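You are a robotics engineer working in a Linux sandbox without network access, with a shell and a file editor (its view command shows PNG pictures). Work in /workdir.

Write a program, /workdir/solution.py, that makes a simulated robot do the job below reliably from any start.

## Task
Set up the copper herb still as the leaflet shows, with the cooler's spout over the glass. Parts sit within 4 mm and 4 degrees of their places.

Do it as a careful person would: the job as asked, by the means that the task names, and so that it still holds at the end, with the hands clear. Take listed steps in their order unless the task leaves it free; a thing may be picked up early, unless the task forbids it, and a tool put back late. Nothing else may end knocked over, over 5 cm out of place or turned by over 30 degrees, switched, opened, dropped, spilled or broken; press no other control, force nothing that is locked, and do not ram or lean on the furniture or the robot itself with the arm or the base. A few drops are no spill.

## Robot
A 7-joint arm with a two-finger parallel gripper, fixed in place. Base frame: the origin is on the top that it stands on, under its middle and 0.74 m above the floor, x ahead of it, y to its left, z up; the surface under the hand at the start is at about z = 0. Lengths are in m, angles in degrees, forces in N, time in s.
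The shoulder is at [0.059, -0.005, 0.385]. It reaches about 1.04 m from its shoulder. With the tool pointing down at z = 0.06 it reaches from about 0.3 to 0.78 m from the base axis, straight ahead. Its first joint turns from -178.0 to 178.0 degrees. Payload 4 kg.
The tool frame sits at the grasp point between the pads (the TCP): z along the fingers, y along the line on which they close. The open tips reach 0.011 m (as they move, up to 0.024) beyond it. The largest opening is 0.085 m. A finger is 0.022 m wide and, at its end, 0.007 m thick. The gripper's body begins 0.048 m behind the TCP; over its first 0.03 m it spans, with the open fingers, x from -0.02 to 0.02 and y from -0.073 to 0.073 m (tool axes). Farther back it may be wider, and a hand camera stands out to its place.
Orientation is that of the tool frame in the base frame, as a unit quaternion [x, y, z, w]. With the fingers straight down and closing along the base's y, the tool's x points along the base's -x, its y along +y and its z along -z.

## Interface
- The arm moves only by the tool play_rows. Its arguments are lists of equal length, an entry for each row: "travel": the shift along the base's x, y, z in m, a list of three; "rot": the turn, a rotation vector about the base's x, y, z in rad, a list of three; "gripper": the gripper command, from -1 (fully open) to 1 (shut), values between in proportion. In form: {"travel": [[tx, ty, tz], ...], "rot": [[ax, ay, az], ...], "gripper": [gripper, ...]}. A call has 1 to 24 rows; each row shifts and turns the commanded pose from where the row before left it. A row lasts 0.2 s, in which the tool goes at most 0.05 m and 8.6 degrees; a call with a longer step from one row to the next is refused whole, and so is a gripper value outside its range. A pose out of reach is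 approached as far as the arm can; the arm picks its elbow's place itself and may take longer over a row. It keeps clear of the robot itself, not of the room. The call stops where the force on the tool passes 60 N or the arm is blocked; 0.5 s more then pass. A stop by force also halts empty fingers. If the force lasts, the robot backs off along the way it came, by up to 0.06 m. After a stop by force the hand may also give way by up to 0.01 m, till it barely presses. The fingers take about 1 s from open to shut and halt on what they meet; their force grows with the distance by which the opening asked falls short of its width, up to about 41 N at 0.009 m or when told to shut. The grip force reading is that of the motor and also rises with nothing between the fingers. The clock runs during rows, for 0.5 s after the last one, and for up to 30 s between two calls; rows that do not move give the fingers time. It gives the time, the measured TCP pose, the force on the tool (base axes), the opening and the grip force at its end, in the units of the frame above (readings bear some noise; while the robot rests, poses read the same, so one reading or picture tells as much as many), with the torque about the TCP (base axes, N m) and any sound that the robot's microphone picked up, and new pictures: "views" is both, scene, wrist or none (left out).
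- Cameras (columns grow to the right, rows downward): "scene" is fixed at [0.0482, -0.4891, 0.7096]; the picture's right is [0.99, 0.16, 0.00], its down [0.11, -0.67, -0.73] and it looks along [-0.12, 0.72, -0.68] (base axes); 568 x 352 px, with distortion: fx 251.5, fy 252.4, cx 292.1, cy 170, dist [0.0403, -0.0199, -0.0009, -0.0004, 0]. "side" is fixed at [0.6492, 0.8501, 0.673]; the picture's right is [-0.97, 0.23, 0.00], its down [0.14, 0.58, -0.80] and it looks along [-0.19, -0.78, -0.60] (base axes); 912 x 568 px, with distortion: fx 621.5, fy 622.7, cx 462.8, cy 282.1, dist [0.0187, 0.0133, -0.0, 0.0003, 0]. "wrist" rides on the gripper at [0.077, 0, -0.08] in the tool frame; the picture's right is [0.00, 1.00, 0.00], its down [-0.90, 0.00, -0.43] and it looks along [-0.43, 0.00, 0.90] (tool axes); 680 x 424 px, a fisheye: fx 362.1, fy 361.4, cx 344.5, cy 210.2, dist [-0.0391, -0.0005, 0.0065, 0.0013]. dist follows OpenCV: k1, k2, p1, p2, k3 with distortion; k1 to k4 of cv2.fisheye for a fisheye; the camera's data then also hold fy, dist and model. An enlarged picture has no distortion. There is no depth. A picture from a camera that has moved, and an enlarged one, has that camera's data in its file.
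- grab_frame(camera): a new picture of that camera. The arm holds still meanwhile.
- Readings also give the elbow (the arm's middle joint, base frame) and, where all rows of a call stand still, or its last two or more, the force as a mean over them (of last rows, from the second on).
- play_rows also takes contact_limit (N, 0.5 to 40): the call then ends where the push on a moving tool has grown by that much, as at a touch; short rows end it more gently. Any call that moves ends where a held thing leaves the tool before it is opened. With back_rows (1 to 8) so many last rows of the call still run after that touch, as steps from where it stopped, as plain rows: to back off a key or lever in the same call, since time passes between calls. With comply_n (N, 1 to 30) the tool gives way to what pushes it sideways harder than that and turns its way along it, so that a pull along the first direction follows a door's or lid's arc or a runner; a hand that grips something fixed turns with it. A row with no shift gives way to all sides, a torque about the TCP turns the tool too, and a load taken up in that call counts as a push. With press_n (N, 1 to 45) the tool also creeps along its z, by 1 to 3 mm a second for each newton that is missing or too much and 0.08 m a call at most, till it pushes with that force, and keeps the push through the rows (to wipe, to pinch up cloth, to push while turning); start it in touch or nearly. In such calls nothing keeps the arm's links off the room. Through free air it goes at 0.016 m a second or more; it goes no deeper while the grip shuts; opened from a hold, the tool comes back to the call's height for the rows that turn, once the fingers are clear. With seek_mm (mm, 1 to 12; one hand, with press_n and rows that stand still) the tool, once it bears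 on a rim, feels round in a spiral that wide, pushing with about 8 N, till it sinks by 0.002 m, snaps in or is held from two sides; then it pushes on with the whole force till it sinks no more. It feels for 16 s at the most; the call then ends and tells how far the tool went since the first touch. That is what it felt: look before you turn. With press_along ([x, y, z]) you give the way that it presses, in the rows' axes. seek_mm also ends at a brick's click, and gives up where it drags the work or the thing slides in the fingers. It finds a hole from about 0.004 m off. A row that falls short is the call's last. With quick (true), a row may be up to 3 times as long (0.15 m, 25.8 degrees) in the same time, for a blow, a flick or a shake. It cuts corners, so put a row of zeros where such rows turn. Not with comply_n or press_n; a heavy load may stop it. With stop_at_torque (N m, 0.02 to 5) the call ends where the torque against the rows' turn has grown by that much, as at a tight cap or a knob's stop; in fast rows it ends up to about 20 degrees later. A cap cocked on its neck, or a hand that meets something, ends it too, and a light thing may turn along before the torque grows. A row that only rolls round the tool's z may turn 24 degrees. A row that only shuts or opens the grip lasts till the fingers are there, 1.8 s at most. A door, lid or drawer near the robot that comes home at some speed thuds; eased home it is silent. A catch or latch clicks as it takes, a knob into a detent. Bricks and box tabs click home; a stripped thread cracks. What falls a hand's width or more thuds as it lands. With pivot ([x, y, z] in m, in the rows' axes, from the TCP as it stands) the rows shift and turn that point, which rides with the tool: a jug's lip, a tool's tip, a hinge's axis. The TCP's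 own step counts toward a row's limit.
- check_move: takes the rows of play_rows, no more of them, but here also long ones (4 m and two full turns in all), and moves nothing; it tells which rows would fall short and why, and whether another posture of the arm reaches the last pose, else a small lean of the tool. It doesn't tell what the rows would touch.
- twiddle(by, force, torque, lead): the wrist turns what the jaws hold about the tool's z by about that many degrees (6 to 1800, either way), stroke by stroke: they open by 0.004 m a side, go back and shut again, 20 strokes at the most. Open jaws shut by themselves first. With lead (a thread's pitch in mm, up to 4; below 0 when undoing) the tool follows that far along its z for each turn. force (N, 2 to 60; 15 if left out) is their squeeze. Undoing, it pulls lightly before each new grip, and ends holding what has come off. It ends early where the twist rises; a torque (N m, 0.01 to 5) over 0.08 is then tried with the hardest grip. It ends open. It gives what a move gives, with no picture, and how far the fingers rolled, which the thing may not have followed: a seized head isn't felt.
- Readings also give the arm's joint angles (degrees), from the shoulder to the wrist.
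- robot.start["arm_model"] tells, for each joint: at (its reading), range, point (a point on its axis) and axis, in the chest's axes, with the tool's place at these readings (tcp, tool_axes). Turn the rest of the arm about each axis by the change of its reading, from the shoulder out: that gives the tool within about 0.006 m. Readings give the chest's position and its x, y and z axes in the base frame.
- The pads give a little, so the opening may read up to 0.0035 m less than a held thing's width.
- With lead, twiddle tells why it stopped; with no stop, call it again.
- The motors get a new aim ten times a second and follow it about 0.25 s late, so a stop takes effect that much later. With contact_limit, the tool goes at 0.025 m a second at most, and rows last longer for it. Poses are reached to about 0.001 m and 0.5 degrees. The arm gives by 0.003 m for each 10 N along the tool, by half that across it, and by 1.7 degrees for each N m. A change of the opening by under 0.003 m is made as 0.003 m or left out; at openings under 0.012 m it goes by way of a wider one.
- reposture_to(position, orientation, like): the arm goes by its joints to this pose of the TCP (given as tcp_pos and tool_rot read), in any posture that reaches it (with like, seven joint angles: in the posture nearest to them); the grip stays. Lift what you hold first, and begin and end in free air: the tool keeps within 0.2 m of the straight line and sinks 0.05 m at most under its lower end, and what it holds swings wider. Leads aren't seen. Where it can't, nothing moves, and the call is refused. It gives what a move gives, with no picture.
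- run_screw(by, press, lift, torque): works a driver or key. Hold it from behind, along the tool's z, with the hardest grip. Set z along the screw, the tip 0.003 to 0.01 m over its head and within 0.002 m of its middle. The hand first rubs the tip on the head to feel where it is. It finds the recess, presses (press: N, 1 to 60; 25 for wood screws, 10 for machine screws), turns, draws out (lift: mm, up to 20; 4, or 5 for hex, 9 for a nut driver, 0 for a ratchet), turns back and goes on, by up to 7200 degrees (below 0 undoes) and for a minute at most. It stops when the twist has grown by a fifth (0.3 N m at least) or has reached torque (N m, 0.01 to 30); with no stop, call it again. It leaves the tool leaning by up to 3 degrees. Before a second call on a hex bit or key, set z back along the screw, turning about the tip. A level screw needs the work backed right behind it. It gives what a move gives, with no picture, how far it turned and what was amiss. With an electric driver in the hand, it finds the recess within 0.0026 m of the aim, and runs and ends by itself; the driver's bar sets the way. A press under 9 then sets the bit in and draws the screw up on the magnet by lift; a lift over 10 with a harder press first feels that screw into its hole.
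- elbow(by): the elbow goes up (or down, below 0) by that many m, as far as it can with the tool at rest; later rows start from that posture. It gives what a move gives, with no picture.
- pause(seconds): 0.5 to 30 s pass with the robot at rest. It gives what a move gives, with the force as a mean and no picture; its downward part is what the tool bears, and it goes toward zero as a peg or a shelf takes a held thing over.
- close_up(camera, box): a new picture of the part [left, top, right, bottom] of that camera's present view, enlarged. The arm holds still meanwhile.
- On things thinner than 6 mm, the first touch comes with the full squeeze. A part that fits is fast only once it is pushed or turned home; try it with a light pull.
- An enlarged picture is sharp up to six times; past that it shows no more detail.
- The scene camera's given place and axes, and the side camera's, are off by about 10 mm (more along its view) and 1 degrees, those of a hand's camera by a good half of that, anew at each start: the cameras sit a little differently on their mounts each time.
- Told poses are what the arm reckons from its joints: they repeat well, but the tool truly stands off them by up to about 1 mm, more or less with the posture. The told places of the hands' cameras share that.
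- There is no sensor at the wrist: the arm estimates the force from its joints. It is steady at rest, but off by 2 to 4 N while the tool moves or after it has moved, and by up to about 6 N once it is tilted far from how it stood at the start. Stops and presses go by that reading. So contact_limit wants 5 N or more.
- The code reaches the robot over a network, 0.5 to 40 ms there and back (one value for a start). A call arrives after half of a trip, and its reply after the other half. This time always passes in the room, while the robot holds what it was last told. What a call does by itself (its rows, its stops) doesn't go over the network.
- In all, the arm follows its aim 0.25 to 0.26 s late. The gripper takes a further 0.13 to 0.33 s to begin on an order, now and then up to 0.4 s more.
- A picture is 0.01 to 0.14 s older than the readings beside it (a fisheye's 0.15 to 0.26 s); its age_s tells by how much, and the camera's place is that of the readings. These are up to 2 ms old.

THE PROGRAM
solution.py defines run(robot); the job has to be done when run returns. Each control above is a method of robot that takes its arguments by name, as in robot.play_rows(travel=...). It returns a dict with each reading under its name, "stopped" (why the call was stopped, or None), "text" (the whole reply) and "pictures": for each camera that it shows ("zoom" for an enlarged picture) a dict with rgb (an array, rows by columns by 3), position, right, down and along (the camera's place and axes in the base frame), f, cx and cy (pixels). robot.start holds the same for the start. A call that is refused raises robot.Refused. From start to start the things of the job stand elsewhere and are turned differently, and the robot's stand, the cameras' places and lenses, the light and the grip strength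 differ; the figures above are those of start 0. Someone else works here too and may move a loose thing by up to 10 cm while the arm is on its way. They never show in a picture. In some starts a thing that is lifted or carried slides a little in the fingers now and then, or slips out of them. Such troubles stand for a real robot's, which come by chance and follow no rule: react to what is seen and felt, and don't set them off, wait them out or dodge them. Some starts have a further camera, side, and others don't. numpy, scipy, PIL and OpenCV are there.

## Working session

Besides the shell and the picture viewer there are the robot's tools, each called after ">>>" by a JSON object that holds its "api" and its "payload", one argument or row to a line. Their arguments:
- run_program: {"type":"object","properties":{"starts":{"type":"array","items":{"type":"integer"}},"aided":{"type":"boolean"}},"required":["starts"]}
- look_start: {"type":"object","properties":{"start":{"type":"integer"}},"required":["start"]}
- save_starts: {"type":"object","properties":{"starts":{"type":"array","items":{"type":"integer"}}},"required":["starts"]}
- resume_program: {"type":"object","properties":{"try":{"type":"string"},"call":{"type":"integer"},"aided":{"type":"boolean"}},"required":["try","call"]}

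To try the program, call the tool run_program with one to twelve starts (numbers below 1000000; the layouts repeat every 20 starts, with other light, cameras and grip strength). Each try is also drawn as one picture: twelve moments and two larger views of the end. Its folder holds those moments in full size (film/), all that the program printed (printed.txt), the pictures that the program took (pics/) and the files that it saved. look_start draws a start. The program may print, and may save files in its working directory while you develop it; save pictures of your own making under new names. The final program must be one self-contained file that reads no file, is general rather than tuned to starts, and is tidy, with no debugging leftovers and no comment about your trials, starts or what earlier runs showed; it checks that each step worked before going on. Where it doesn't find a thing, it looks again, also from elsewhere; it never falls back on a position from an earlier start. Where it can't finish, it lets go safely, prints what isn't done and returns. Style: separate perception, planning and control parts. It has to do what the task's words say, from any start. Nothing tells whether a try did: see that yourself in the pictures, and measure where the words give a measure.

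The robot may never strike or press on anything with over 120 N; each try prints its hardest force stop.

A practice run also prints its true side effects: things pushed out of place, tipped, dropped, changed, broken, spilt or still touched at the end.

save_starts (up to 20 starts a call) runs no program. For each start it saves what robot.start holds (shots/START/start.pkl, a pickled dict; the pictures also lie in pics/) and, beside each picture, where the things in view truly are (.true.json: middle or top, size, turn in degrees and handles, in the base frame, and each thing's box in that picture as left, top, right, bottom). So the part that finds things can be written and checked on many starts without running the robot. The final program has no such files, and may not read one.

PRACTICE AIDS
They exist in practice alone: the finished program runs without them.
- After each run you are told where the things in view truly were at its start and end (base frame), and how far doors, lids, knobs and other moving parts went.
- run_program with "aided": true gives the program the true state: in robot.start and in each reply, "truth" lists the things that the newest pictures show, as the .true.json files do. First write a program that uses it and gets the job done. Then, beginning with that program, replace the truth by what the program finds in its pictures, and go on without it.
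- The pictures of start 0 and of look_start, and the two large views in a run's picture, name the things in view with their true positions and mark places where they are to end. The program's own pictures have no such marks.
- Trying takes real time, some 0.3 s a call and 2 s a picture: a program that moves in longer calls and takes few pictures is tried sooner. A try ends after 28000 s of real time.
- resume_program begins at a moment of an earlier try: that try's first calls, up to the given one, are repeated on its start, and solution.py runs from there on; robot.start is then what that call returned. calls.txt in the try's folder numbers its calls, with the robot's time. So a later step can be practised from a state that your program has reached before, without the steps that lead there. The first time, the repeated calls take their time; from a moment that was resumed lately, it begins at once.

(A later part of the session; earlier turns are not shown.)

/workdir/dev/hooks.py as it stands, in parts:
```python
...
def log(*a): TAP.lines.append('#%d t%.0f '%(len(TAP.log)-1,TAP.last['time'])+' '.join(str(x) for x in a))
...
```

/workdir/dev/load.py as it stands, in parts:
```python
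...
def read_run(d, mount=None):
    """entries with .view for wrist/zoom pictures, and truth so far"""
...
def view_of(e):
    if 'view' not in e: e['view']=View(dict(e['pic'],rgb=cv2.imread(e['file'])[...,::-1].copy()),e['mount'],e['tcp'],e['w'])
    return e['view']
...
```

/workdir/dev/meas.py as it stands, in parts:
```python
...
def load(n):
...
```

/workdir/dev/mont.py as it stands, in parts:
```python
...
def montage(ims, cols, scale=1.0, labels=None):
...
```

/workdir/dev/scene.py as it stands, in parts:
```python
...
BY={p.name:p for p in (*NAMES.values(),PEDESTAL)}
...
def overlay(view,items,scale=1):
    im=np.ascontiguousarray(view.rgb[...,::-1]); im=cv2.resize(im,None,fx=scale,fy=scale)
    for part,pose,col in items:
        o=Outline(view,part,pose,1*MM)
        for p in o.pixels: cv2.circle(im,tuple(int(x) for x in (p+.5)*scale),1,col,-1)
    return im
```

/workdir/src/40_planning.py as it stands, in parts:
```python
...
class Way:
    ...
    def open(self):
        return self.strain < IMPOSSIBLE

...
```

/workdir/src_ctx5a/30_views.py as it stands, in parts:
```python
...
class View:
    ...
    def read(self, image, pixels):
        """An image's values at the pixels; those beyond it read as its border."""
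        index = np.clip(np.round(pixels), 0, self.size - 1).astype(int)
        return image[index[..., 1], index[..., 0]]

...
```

```bash
cd /workdir && for s in 60 61 62 63 64 65; do echo == $s; grep -E "INJECT|plan pipe|PRINT [A-Z]|found pipe|touch pipe|tight pipe|(above|done) pipe" runs/022_start$s/log.txt | awk 'f||/INJECT/{f=1;print}' | cut -c1-150 | head -14; done
```

```text
== 60
#343 t712 INJECT pipe [552.8  50.   29. ]
#349 t725 PRINT Setback: the pipe slipped out of the fingers.
#374 t806 found pipe e0.41 c0.87 n1011 lean 82.1 err [ 0.3 -1.   0. ] yaw -0.2 tilt 83
#386 t829 tight pipe 40.9
#402 t880 plan pipe cost 46.1 depth 12 lean 82>0 tool 24>87
#416 t909 above pipe e0.54 c1.00 n163 lean 2.4 err [-0.8  0.3 -1.2] yaw -0.1 tilt 2 change [-0.9  1.1  0.6] [ 2.6 -0.2  0. ]
#418 t915 touch pipe [ 0.1  0.4 -0.1] [1.5 1.3 2.3] True
#422 t921 done pipe e0.59 c1.00 n231 lean 0.0 err [-0.4  0.9  0.5] yaw -0.3 tilt 0
#422 t921 plan pipe cost 8.3 depth 12 lean 0>0 tool 39>39
#439 t950 above pipe e0.28 c1.00 n139 lean 6.8 err [ -4.6  -7.  -14.8] yaw 7.6 tilt 2 change [ -2.1   8.  -17.9] [0.4 6.6 6.6]
#442 t953 above pipe e0.34 c0.94 n134 lean 7.5 err [ -4.2  -8.1 -16.4] yaw 6.9 tilt 8 change [-3.9  0.2 -2. ] [-1.1  7.2  0.1]
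#445 t956 above pipe e0.35 c1.00 n134 lean 0.2 err [ -5.6  -6.  -17. ] yaw 8.1 tilt 15 change [-0.1  0.1 -0.1] [-0.   0.1  0.1]
#447 t961 touch pipe [-0.8  0.3 -4.1] [-4.7 -0.3  3.6] False
#449 t962 touch pipe e0.23 c0.77 n156 lean 1.0 err [ -6.2  -6.1 -15.6] yaw 8.6 tilt 9 change [-1.4  0.8  1.6] [ 1.  -0.5  2.5]
== 61
#278 t544 INJECT pipe [ 332.  -158.    87.2]
#284 t558 PRINT Setback: the pipe slipped out of the fingers.
#313 t646 found pipe e0.48 c0.92 n1012 lean 77.6 err [-0.4 -0.1  0.3] yaw -0.4 tilt 78
#323 t668 tight pipe 18.6
#333 t694 plan pipe cost 18.7 depth 12 lean 78>0 tool 39>79
#351 t732 above pipe e0.54 c0.98 n157 lean 0.5 err [0.9 2.1 0.5] yaw -0.1 tilt 1 change [ 0.1  0.1 -0.1] [ 0.1 -0.2 -0. ]
#353 t738 touch pipe [ 0.7  1.3 -0.1] [-0.5  0.5  3.7] True
#357 t744 done pipe e0.64 c0.98 n262 lean 0.0 err [ 0.3 -0.8 -0.1] yaw -0.1 tilt 0
#366 t762 PRINT The still is set up.
== 62
#215 t438 INJECT pipe [ 232.1 -458.   137. ]
#221 t452 PRINT Setback: the pipe slipped out of the fingers.
#246 t540 found pipe e0.49 c0.95 n991 lean 86.1 err [ 0.7 -0.5  0.4] yaw 0.3 tilt 86
#257 t560 PRINT The cooler seems to be out of place.
#302 t647 tight pipe 45.8
#316 t694 plan pipe cost 45.7 depth 12 lean 86>0 tool 49>44
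#333 t737 above pipe e0.61 c0.97 n162 lean 0.3 err [-0.4 -1.2  2. ] yaw 0.5 tilt 1 change [-0.3 -0.1  0.1] [ 0.   0.2 -0.2]
#335 t742 touch pipe [0.5 0.2 1.4] [-2.1  1.2  1.6] True
#339 t748 done pipe e0.64 c0.97 n275 lean 0.0 err [ 0.7 -1.   0.4] yaw 0.1 tilt 0
#339 t748 plan pipe cost 3.9 depth 12 lean 0>0 tool 32>32
#356 t785 above pipe e0.45 c0.80 n132 lean 0.3 err [-0.8 -0.2  1.2] yaw 0.9 tilt 1 change [0.  0.1 0. ] [ 0.2 -0.   0.2]
#358 t791 touch pipe [-0.8 -0.1  0.3] [-1.5  2.  -0.6] True
#362 t797 done pipe e0.49 c0.98 n245 lean 0.0 err [-0.7 -0.5  0.2] yaw -0.2 tilt 0
#371 t814 PRINT The still is set up.
== 63
#243 t489 INJECT pipe [ 514.5 -163.2  135. ]
#249 t503 PRINT Setback: the pipe slipped out of the fingers.
#274 t584 found pipe e0.54 c0.93 n988 lean 95.8 err [0.3 0.2 0.5] yaw 0.1 tilt 95
#286 t610 tight pipe 25.9
#297 t641 plan pipe cost 25.8 depth 12 lean 96>0 tool 11>100
#313 t674 above pipe e0.59 c1.00 n181 lean 1.3 err [-0.6  0.8  1.1] yaw -0.0 tilt 1 change [0.2 0.7 0.7] [-0.8  0.4  0.2]
#315 t680 touch pipe [-0.   0.3 -0. ] [-2.1  5.   0.7] True
#319 t686 done pipe e0.57 c0.96 n263 lean 0.0 err [-0.8  1.3  0.3] yaw -0.4 tilt 0
#329 t708 PRINT The still is set up.
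== 64
#233 t473 INJECT pipe [543.1  66.9  28.8]
#239 t487 PRINT Setback: the pipe slipped out of the fingers.
#268 t564 found pipe e0.53 c0.86 n994 lean 93.8 err [0.6 0.1 0.3] yaw 0.3 tilt 94
#280 t592 tight pipe 34.7
#295 t636 plan pipe cost 34.7 depth 12 lean 94>0 tool 37>81
#313 t678 above pipe e0.61 c1.00 n161 lean 0.1 err [0.  0.1 1.6] yaw -0.3 tilt 0 change [ 0.1 -0.  -0.1] [ 0.  -0.1  0.1]
#315 t683 touch pipe [ 0.  -0.1  0.4] [-0.1  1.   0. ] True
#319 t690 done pipe e0.74 c1.00 n230 lean 0.0 err [-0.5  1.   0.4] yaw -1.3 tilt 0
#334 t721 PRINT The still is set up.
== 65
#221 t422 INJECT pipe [583.1 308.1 100.8]
#227 t436 PRINT Setback: the pipe slipped out of the fingers.
#242 t470 found pipe e0.63 c1.00 n26 lean 0.0 err [-160.6  253.8   50.3] yaw 44.1 tilt 94
#253 t509 found pipe e0.10 c0.39 n1018 lean 95.3 err [ 42.6 366.8 -14.2] yaw -73.1 tilt 94
#266 t535 found pipe e0.10 c0.36 n1026 lean 94.0 err [ 34.2 318.5 -15.8] yaw 106.5 tilt 94
#279 t558 found pipe e0.00 c0.00 n0 lean 97.1 err [ 40.7 317.6 -15.6] yaw -39.3 tilt 94
#320 t662 found pipe e0.30 c0.66 n849 lean 92.9 err [-0.8 -0.6 -0.3] yaw -0.1 tilt 94
#331 t687 tight pipe None
#341 t726 PRINT Setback: the arm finds no way to move the pipe.
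#341 t726 tight pipe None
#351 t768 PRINT Setback: the arm finds no way to move the pipe.
#351 t768 tight pipe None
#361 t809 PRINT Setback: the arm finds no way to move the pipe.
#361 t809 tight pipe None
```

```bash
cd /workdir && cat > dev/t_pics.py <<'EOF'
"""run a b [cols scale]: pictures of calls a..b with the believed poses"""
exec(open('/workdir/dev/scene.py').read())
d='runs/'+sys.argv[1]; E,m=read_run(d); L=pickle.load(open(d+'/log.pkl','rb')); ims=[]; lab=[]
for e in E:
    if int(sys.argv[2])<=e['call']<=int(sys.argv[3]):
        m.pose=e['cal']; v=view_of(e); P=L[min(e['call']+1,len(L)-1)]['poses']; n=e['tag'].split(' ',1)[-1]
        ims.append(overlay(v,[(BY[k],p,(0,255,0)) for k,p in P.items() if k==n])); lab.append('%d %s'%(e['call'],e['tag']))
cv2.imwrite('v/a.jpg',montage(ims,int(sys.argv[4]) if len(sys.argv)>4 else 4,float(sys.argv[5]) if len(sys.argv)>5 else .6,lab),[1,88])
EOF
python dev/t_pics.py 022_start65 228 335 5 .5
```

```text
(no output)
```

View /workdir/v/a.jpg

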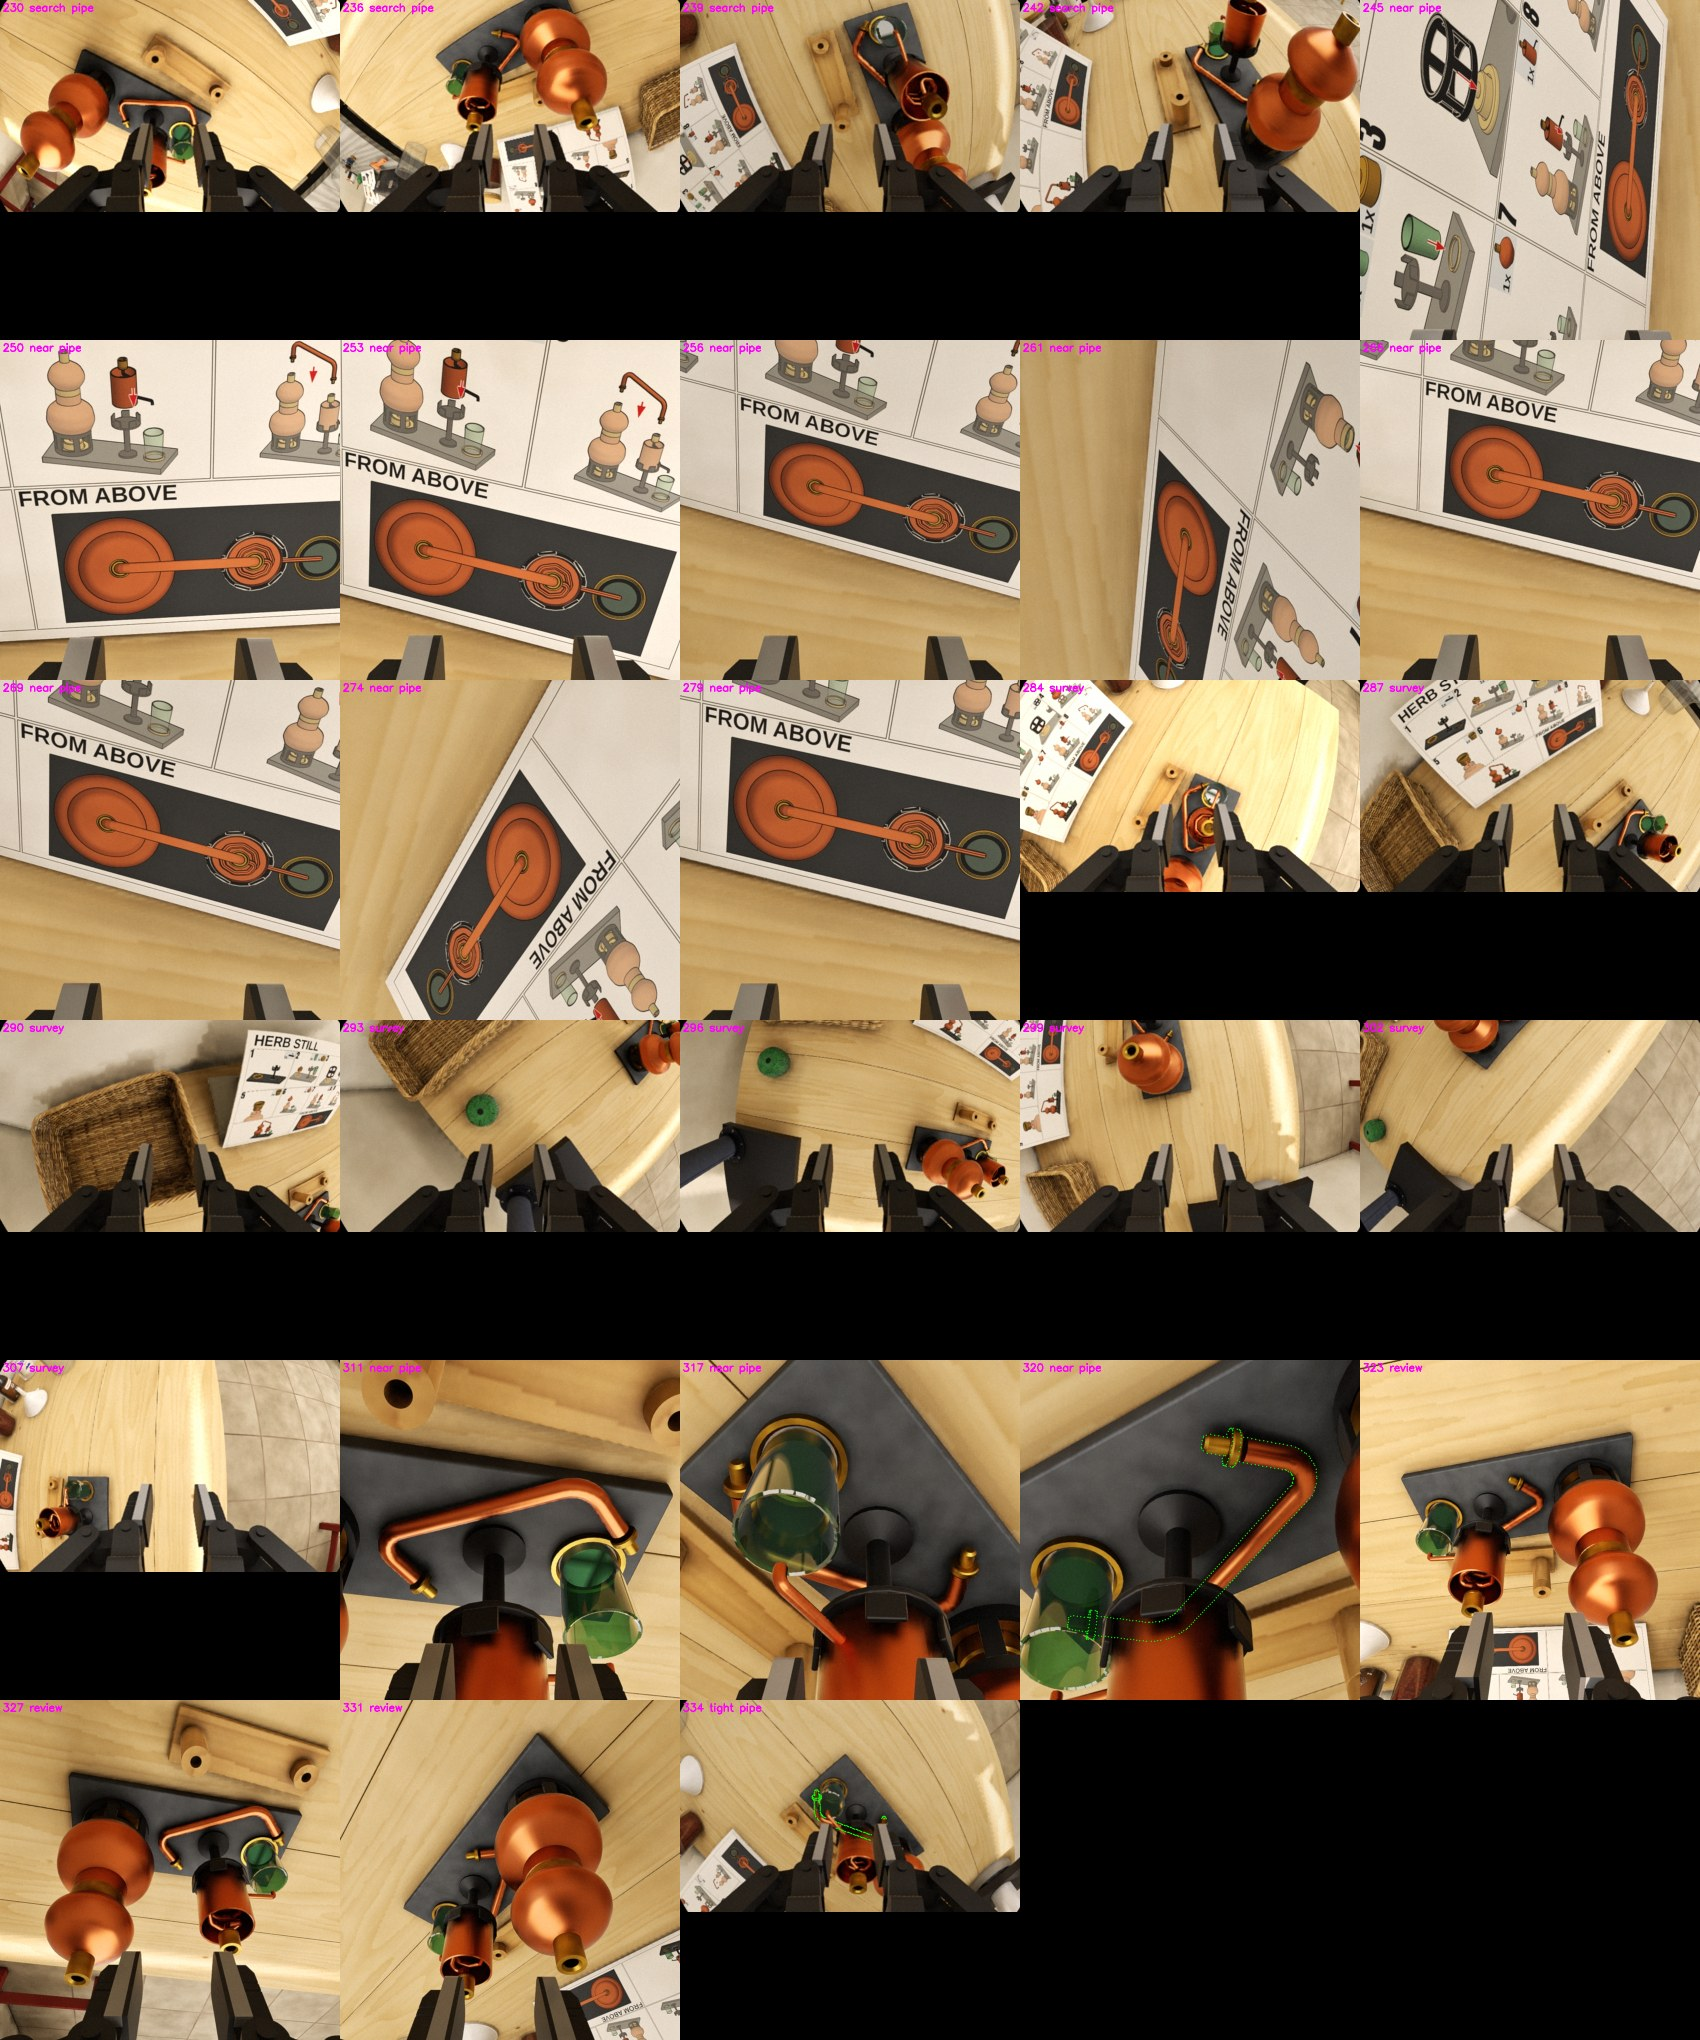

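```bash
cd /workdir && awk '$1>="#422" && $1<="#462"' runs/022_start60/log.txt | grep -E "^#4[2-6][0-9] " | cut -c1-170; grep -E "^#(25[0-9]|26[0-9]|27[0-9]) " runs/022_start62/log.txt | cut -c1-170| grep -v cand; python dev/t_pics.py 022_start60 428 449 4 .7
```

```text
#422 t921 done pipe e0.59 c1.00 n231 lean 0.0 err [-0.4  0.9  0.5] yaw -0.3 tilt 0
#422 t921 plan pipe cost 8.3 depth 12 lean 0>0 tool 39>39
#428 t933 hover pipe e0.51 c0.93 n174 lean 0.0 err [-0.4  0.1  0.6] yaw -0.1 tilt 0
#431 t939 open pipe e0.41 c1.00 n94 lean 0.0 err [-0.4  0.3  0.8] yaw -0.0 tilt 0
#434 t941 shut pipe e0.37 c1.00 n72 lean 0.0 err [-0.3 -1.1  0.7] yaw 0.8 tilt 1
#439 t950    hand kept 17 free 15 clarity 27 [0.4 2.  1.4] [ 1.5 -0.6 -1.6]
#439 t950 above pipe e0.28 c1.00 n139 lean 6.8 err [ -4.6  -7.  -14.8] yaw 7.6 tilt 2 change [ -2.1   8.  -17.9] [0.4 6.6 6.6]
#442 t953    hand kept 38 free 45 clarity 27 [ 0.8 -1.2 -0.4] [-3.3 -2.6 -0.1]
#442 t953 above pipe e0.34 c0.94 n134 lean 7.5 err [ -4.2  -8.1 -16.4] yaw 6.9 tilt 8 change [-3.9  0.2 -2. ] [-1.1  7.2  0.1]
#445 t956    hand kept 47 free 45 clarity 27 [ 0.8 -1.5 -1.8] [-1.3 -1.9  0.1]
#445 t956 above pipe e0.35 c1.00 n134 lean 0.2 err [ -5.6  -6.  -17. ] yaw 8.1 tilt 15 change [-0.1  0.1 -0.1] [-0.   0.1  0.1]
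#447 t961 touch pipe [-0.8  0.3 -4.1] [-4.7 -0.3  3.6] False
#449 t962    hand kept 4 free 31 clarity 27 [ 1.3 -2.7 -0.2] [-1.2 -0.8  2.7]
#449 t962 touch pipe e0.23 c0.77 n156 lean 1.0 err [ -6.2  -6.1 -15.6] yaw 8.6 tilt 9 change [-1.4  0.8  1.6] [ 1.  -0.5  2.5]
#453 t969 done pipe e0.14 c0.95 n133 lean 0.0 err [-3.9 -2.  -0.7] yaw 5.6 tilt 3
#453 t969 PRINT Setback: the pipe is not where it should be.
#257 t560 review cooler e0.42 c0.92 n905 lean 0.8 err [ 1.1 -1.1 -1.2] yaw -1.2 tilt 0 change [ 0.5  1.8 -1.7] [0.7 0.3 5.1]
#257 t560 PRINT The cooler seems to be out of place.
#257 t560 review dome e0.52 c0.90 n729 lean 0.1 err [-0.7 -0.8  0. ] yaw 0.0 tilt 0 change [ 0.4 -0.9 -0. ] [-0.   0.1  0. ]
#257 t560 review herb basket e0.51 c0.70 n34 lean 0.2 err [-0.2 -0.6 -0.2] yaw 0.0 tilt 0 change [-0.4  0.  -0.3] [ 0.1 -0.1 -0. ]
#257 t560 review pot e0.54 c0.98 n768 lean 0.3 err [-0.  -0.2 -0.6] yaw 0.0 tilt 0 change [ 0.8 -0.2 -0.6] [-0.2  0.2 -0. ]
#257 t560 review pot stand e0.32 c0.89 n541 lean 1.7 err [0.  0.2 0.5] yaw 0.0 tilt 0 change [-0.2 -0.   0.4] [ 1.6 -0.5  0. ]
#257 t560 review glass e0.26 c0.60 n572 lean 0.4 err [ 2.  -0.3 -0.9] yaw 0.0 tilt 0 change [-1.1 -0.1 -1.2] [-0.3 -0.3  0. ]
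#257 t560 review spirit burner e0.00 c0.00 n0 lean 0.0 err [-0.1 -0.4  0.1] yaw 0.0 tilt 0 change [0. 0. 0.] [0. 0. 0.]
#257 t560 review still base e0.38 c0.81 n1636 lean 0.8 err [ 0.1 -0.2 -0. ] yaw -0.4 tilt 0 change [-0.1  0.4 -0. ] [ 0.8  0.  -0.1]
#273 t594 PRINT       cooler 66 [(0.16, 0.32, 0.92, 0), (0.16, 0.32, 0.92, 0), (0.05, 0.12, 0.02, 90), (0.04, 0.08, 0.51, 90), (0.04, 0.08, 0.45, 90)]
```

View /workdir/v/a.jpg

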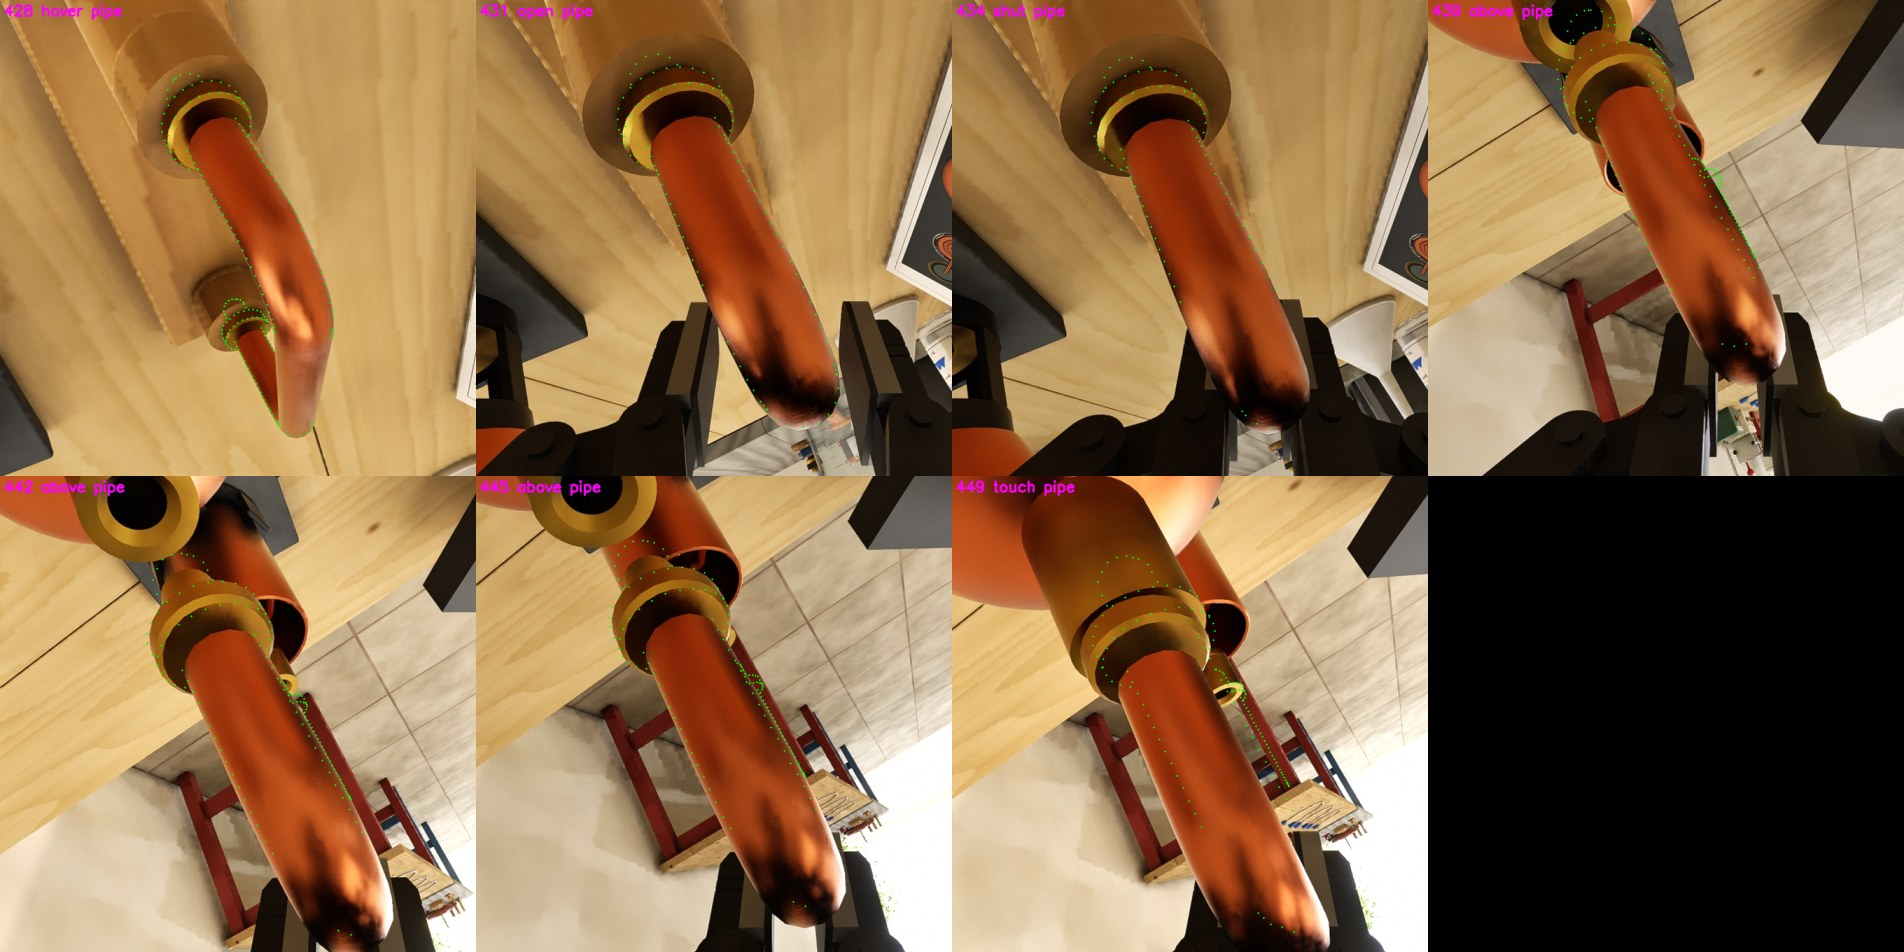

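```bash
cd /workdir && ls && wc -l src/*.py && cat mk.sh
```

```text
dev
fallen.pkl
mk.sh
pics
runs
shots
solution.py
src
src_ctx2
src_ctx3
src_ctx5a
start0
tools_dump.py
v
   248 src/10_geometry.py
   147 src/20_kit.py
   137 src/30_views.py
   196 src/31_fitting.py
   347 src/32_maps.py
   535 src/40_planning.py
    79 src/50_arm.py
   381 src/60_job.py
  2070 total
#!/bin/bash
# mk.sh dev [extra.py] | final
cd /workdir
if [ "$1" = dev ]; then cat src/[1-6]*.py dev/hooks.py $2 > solution.py; else cat src/[1-6]*.py | grep -v '# DEV' > solution.py; fi
python -c "import ast;ast.parse(open('solution.py').read())" && wc -l solution.py
```

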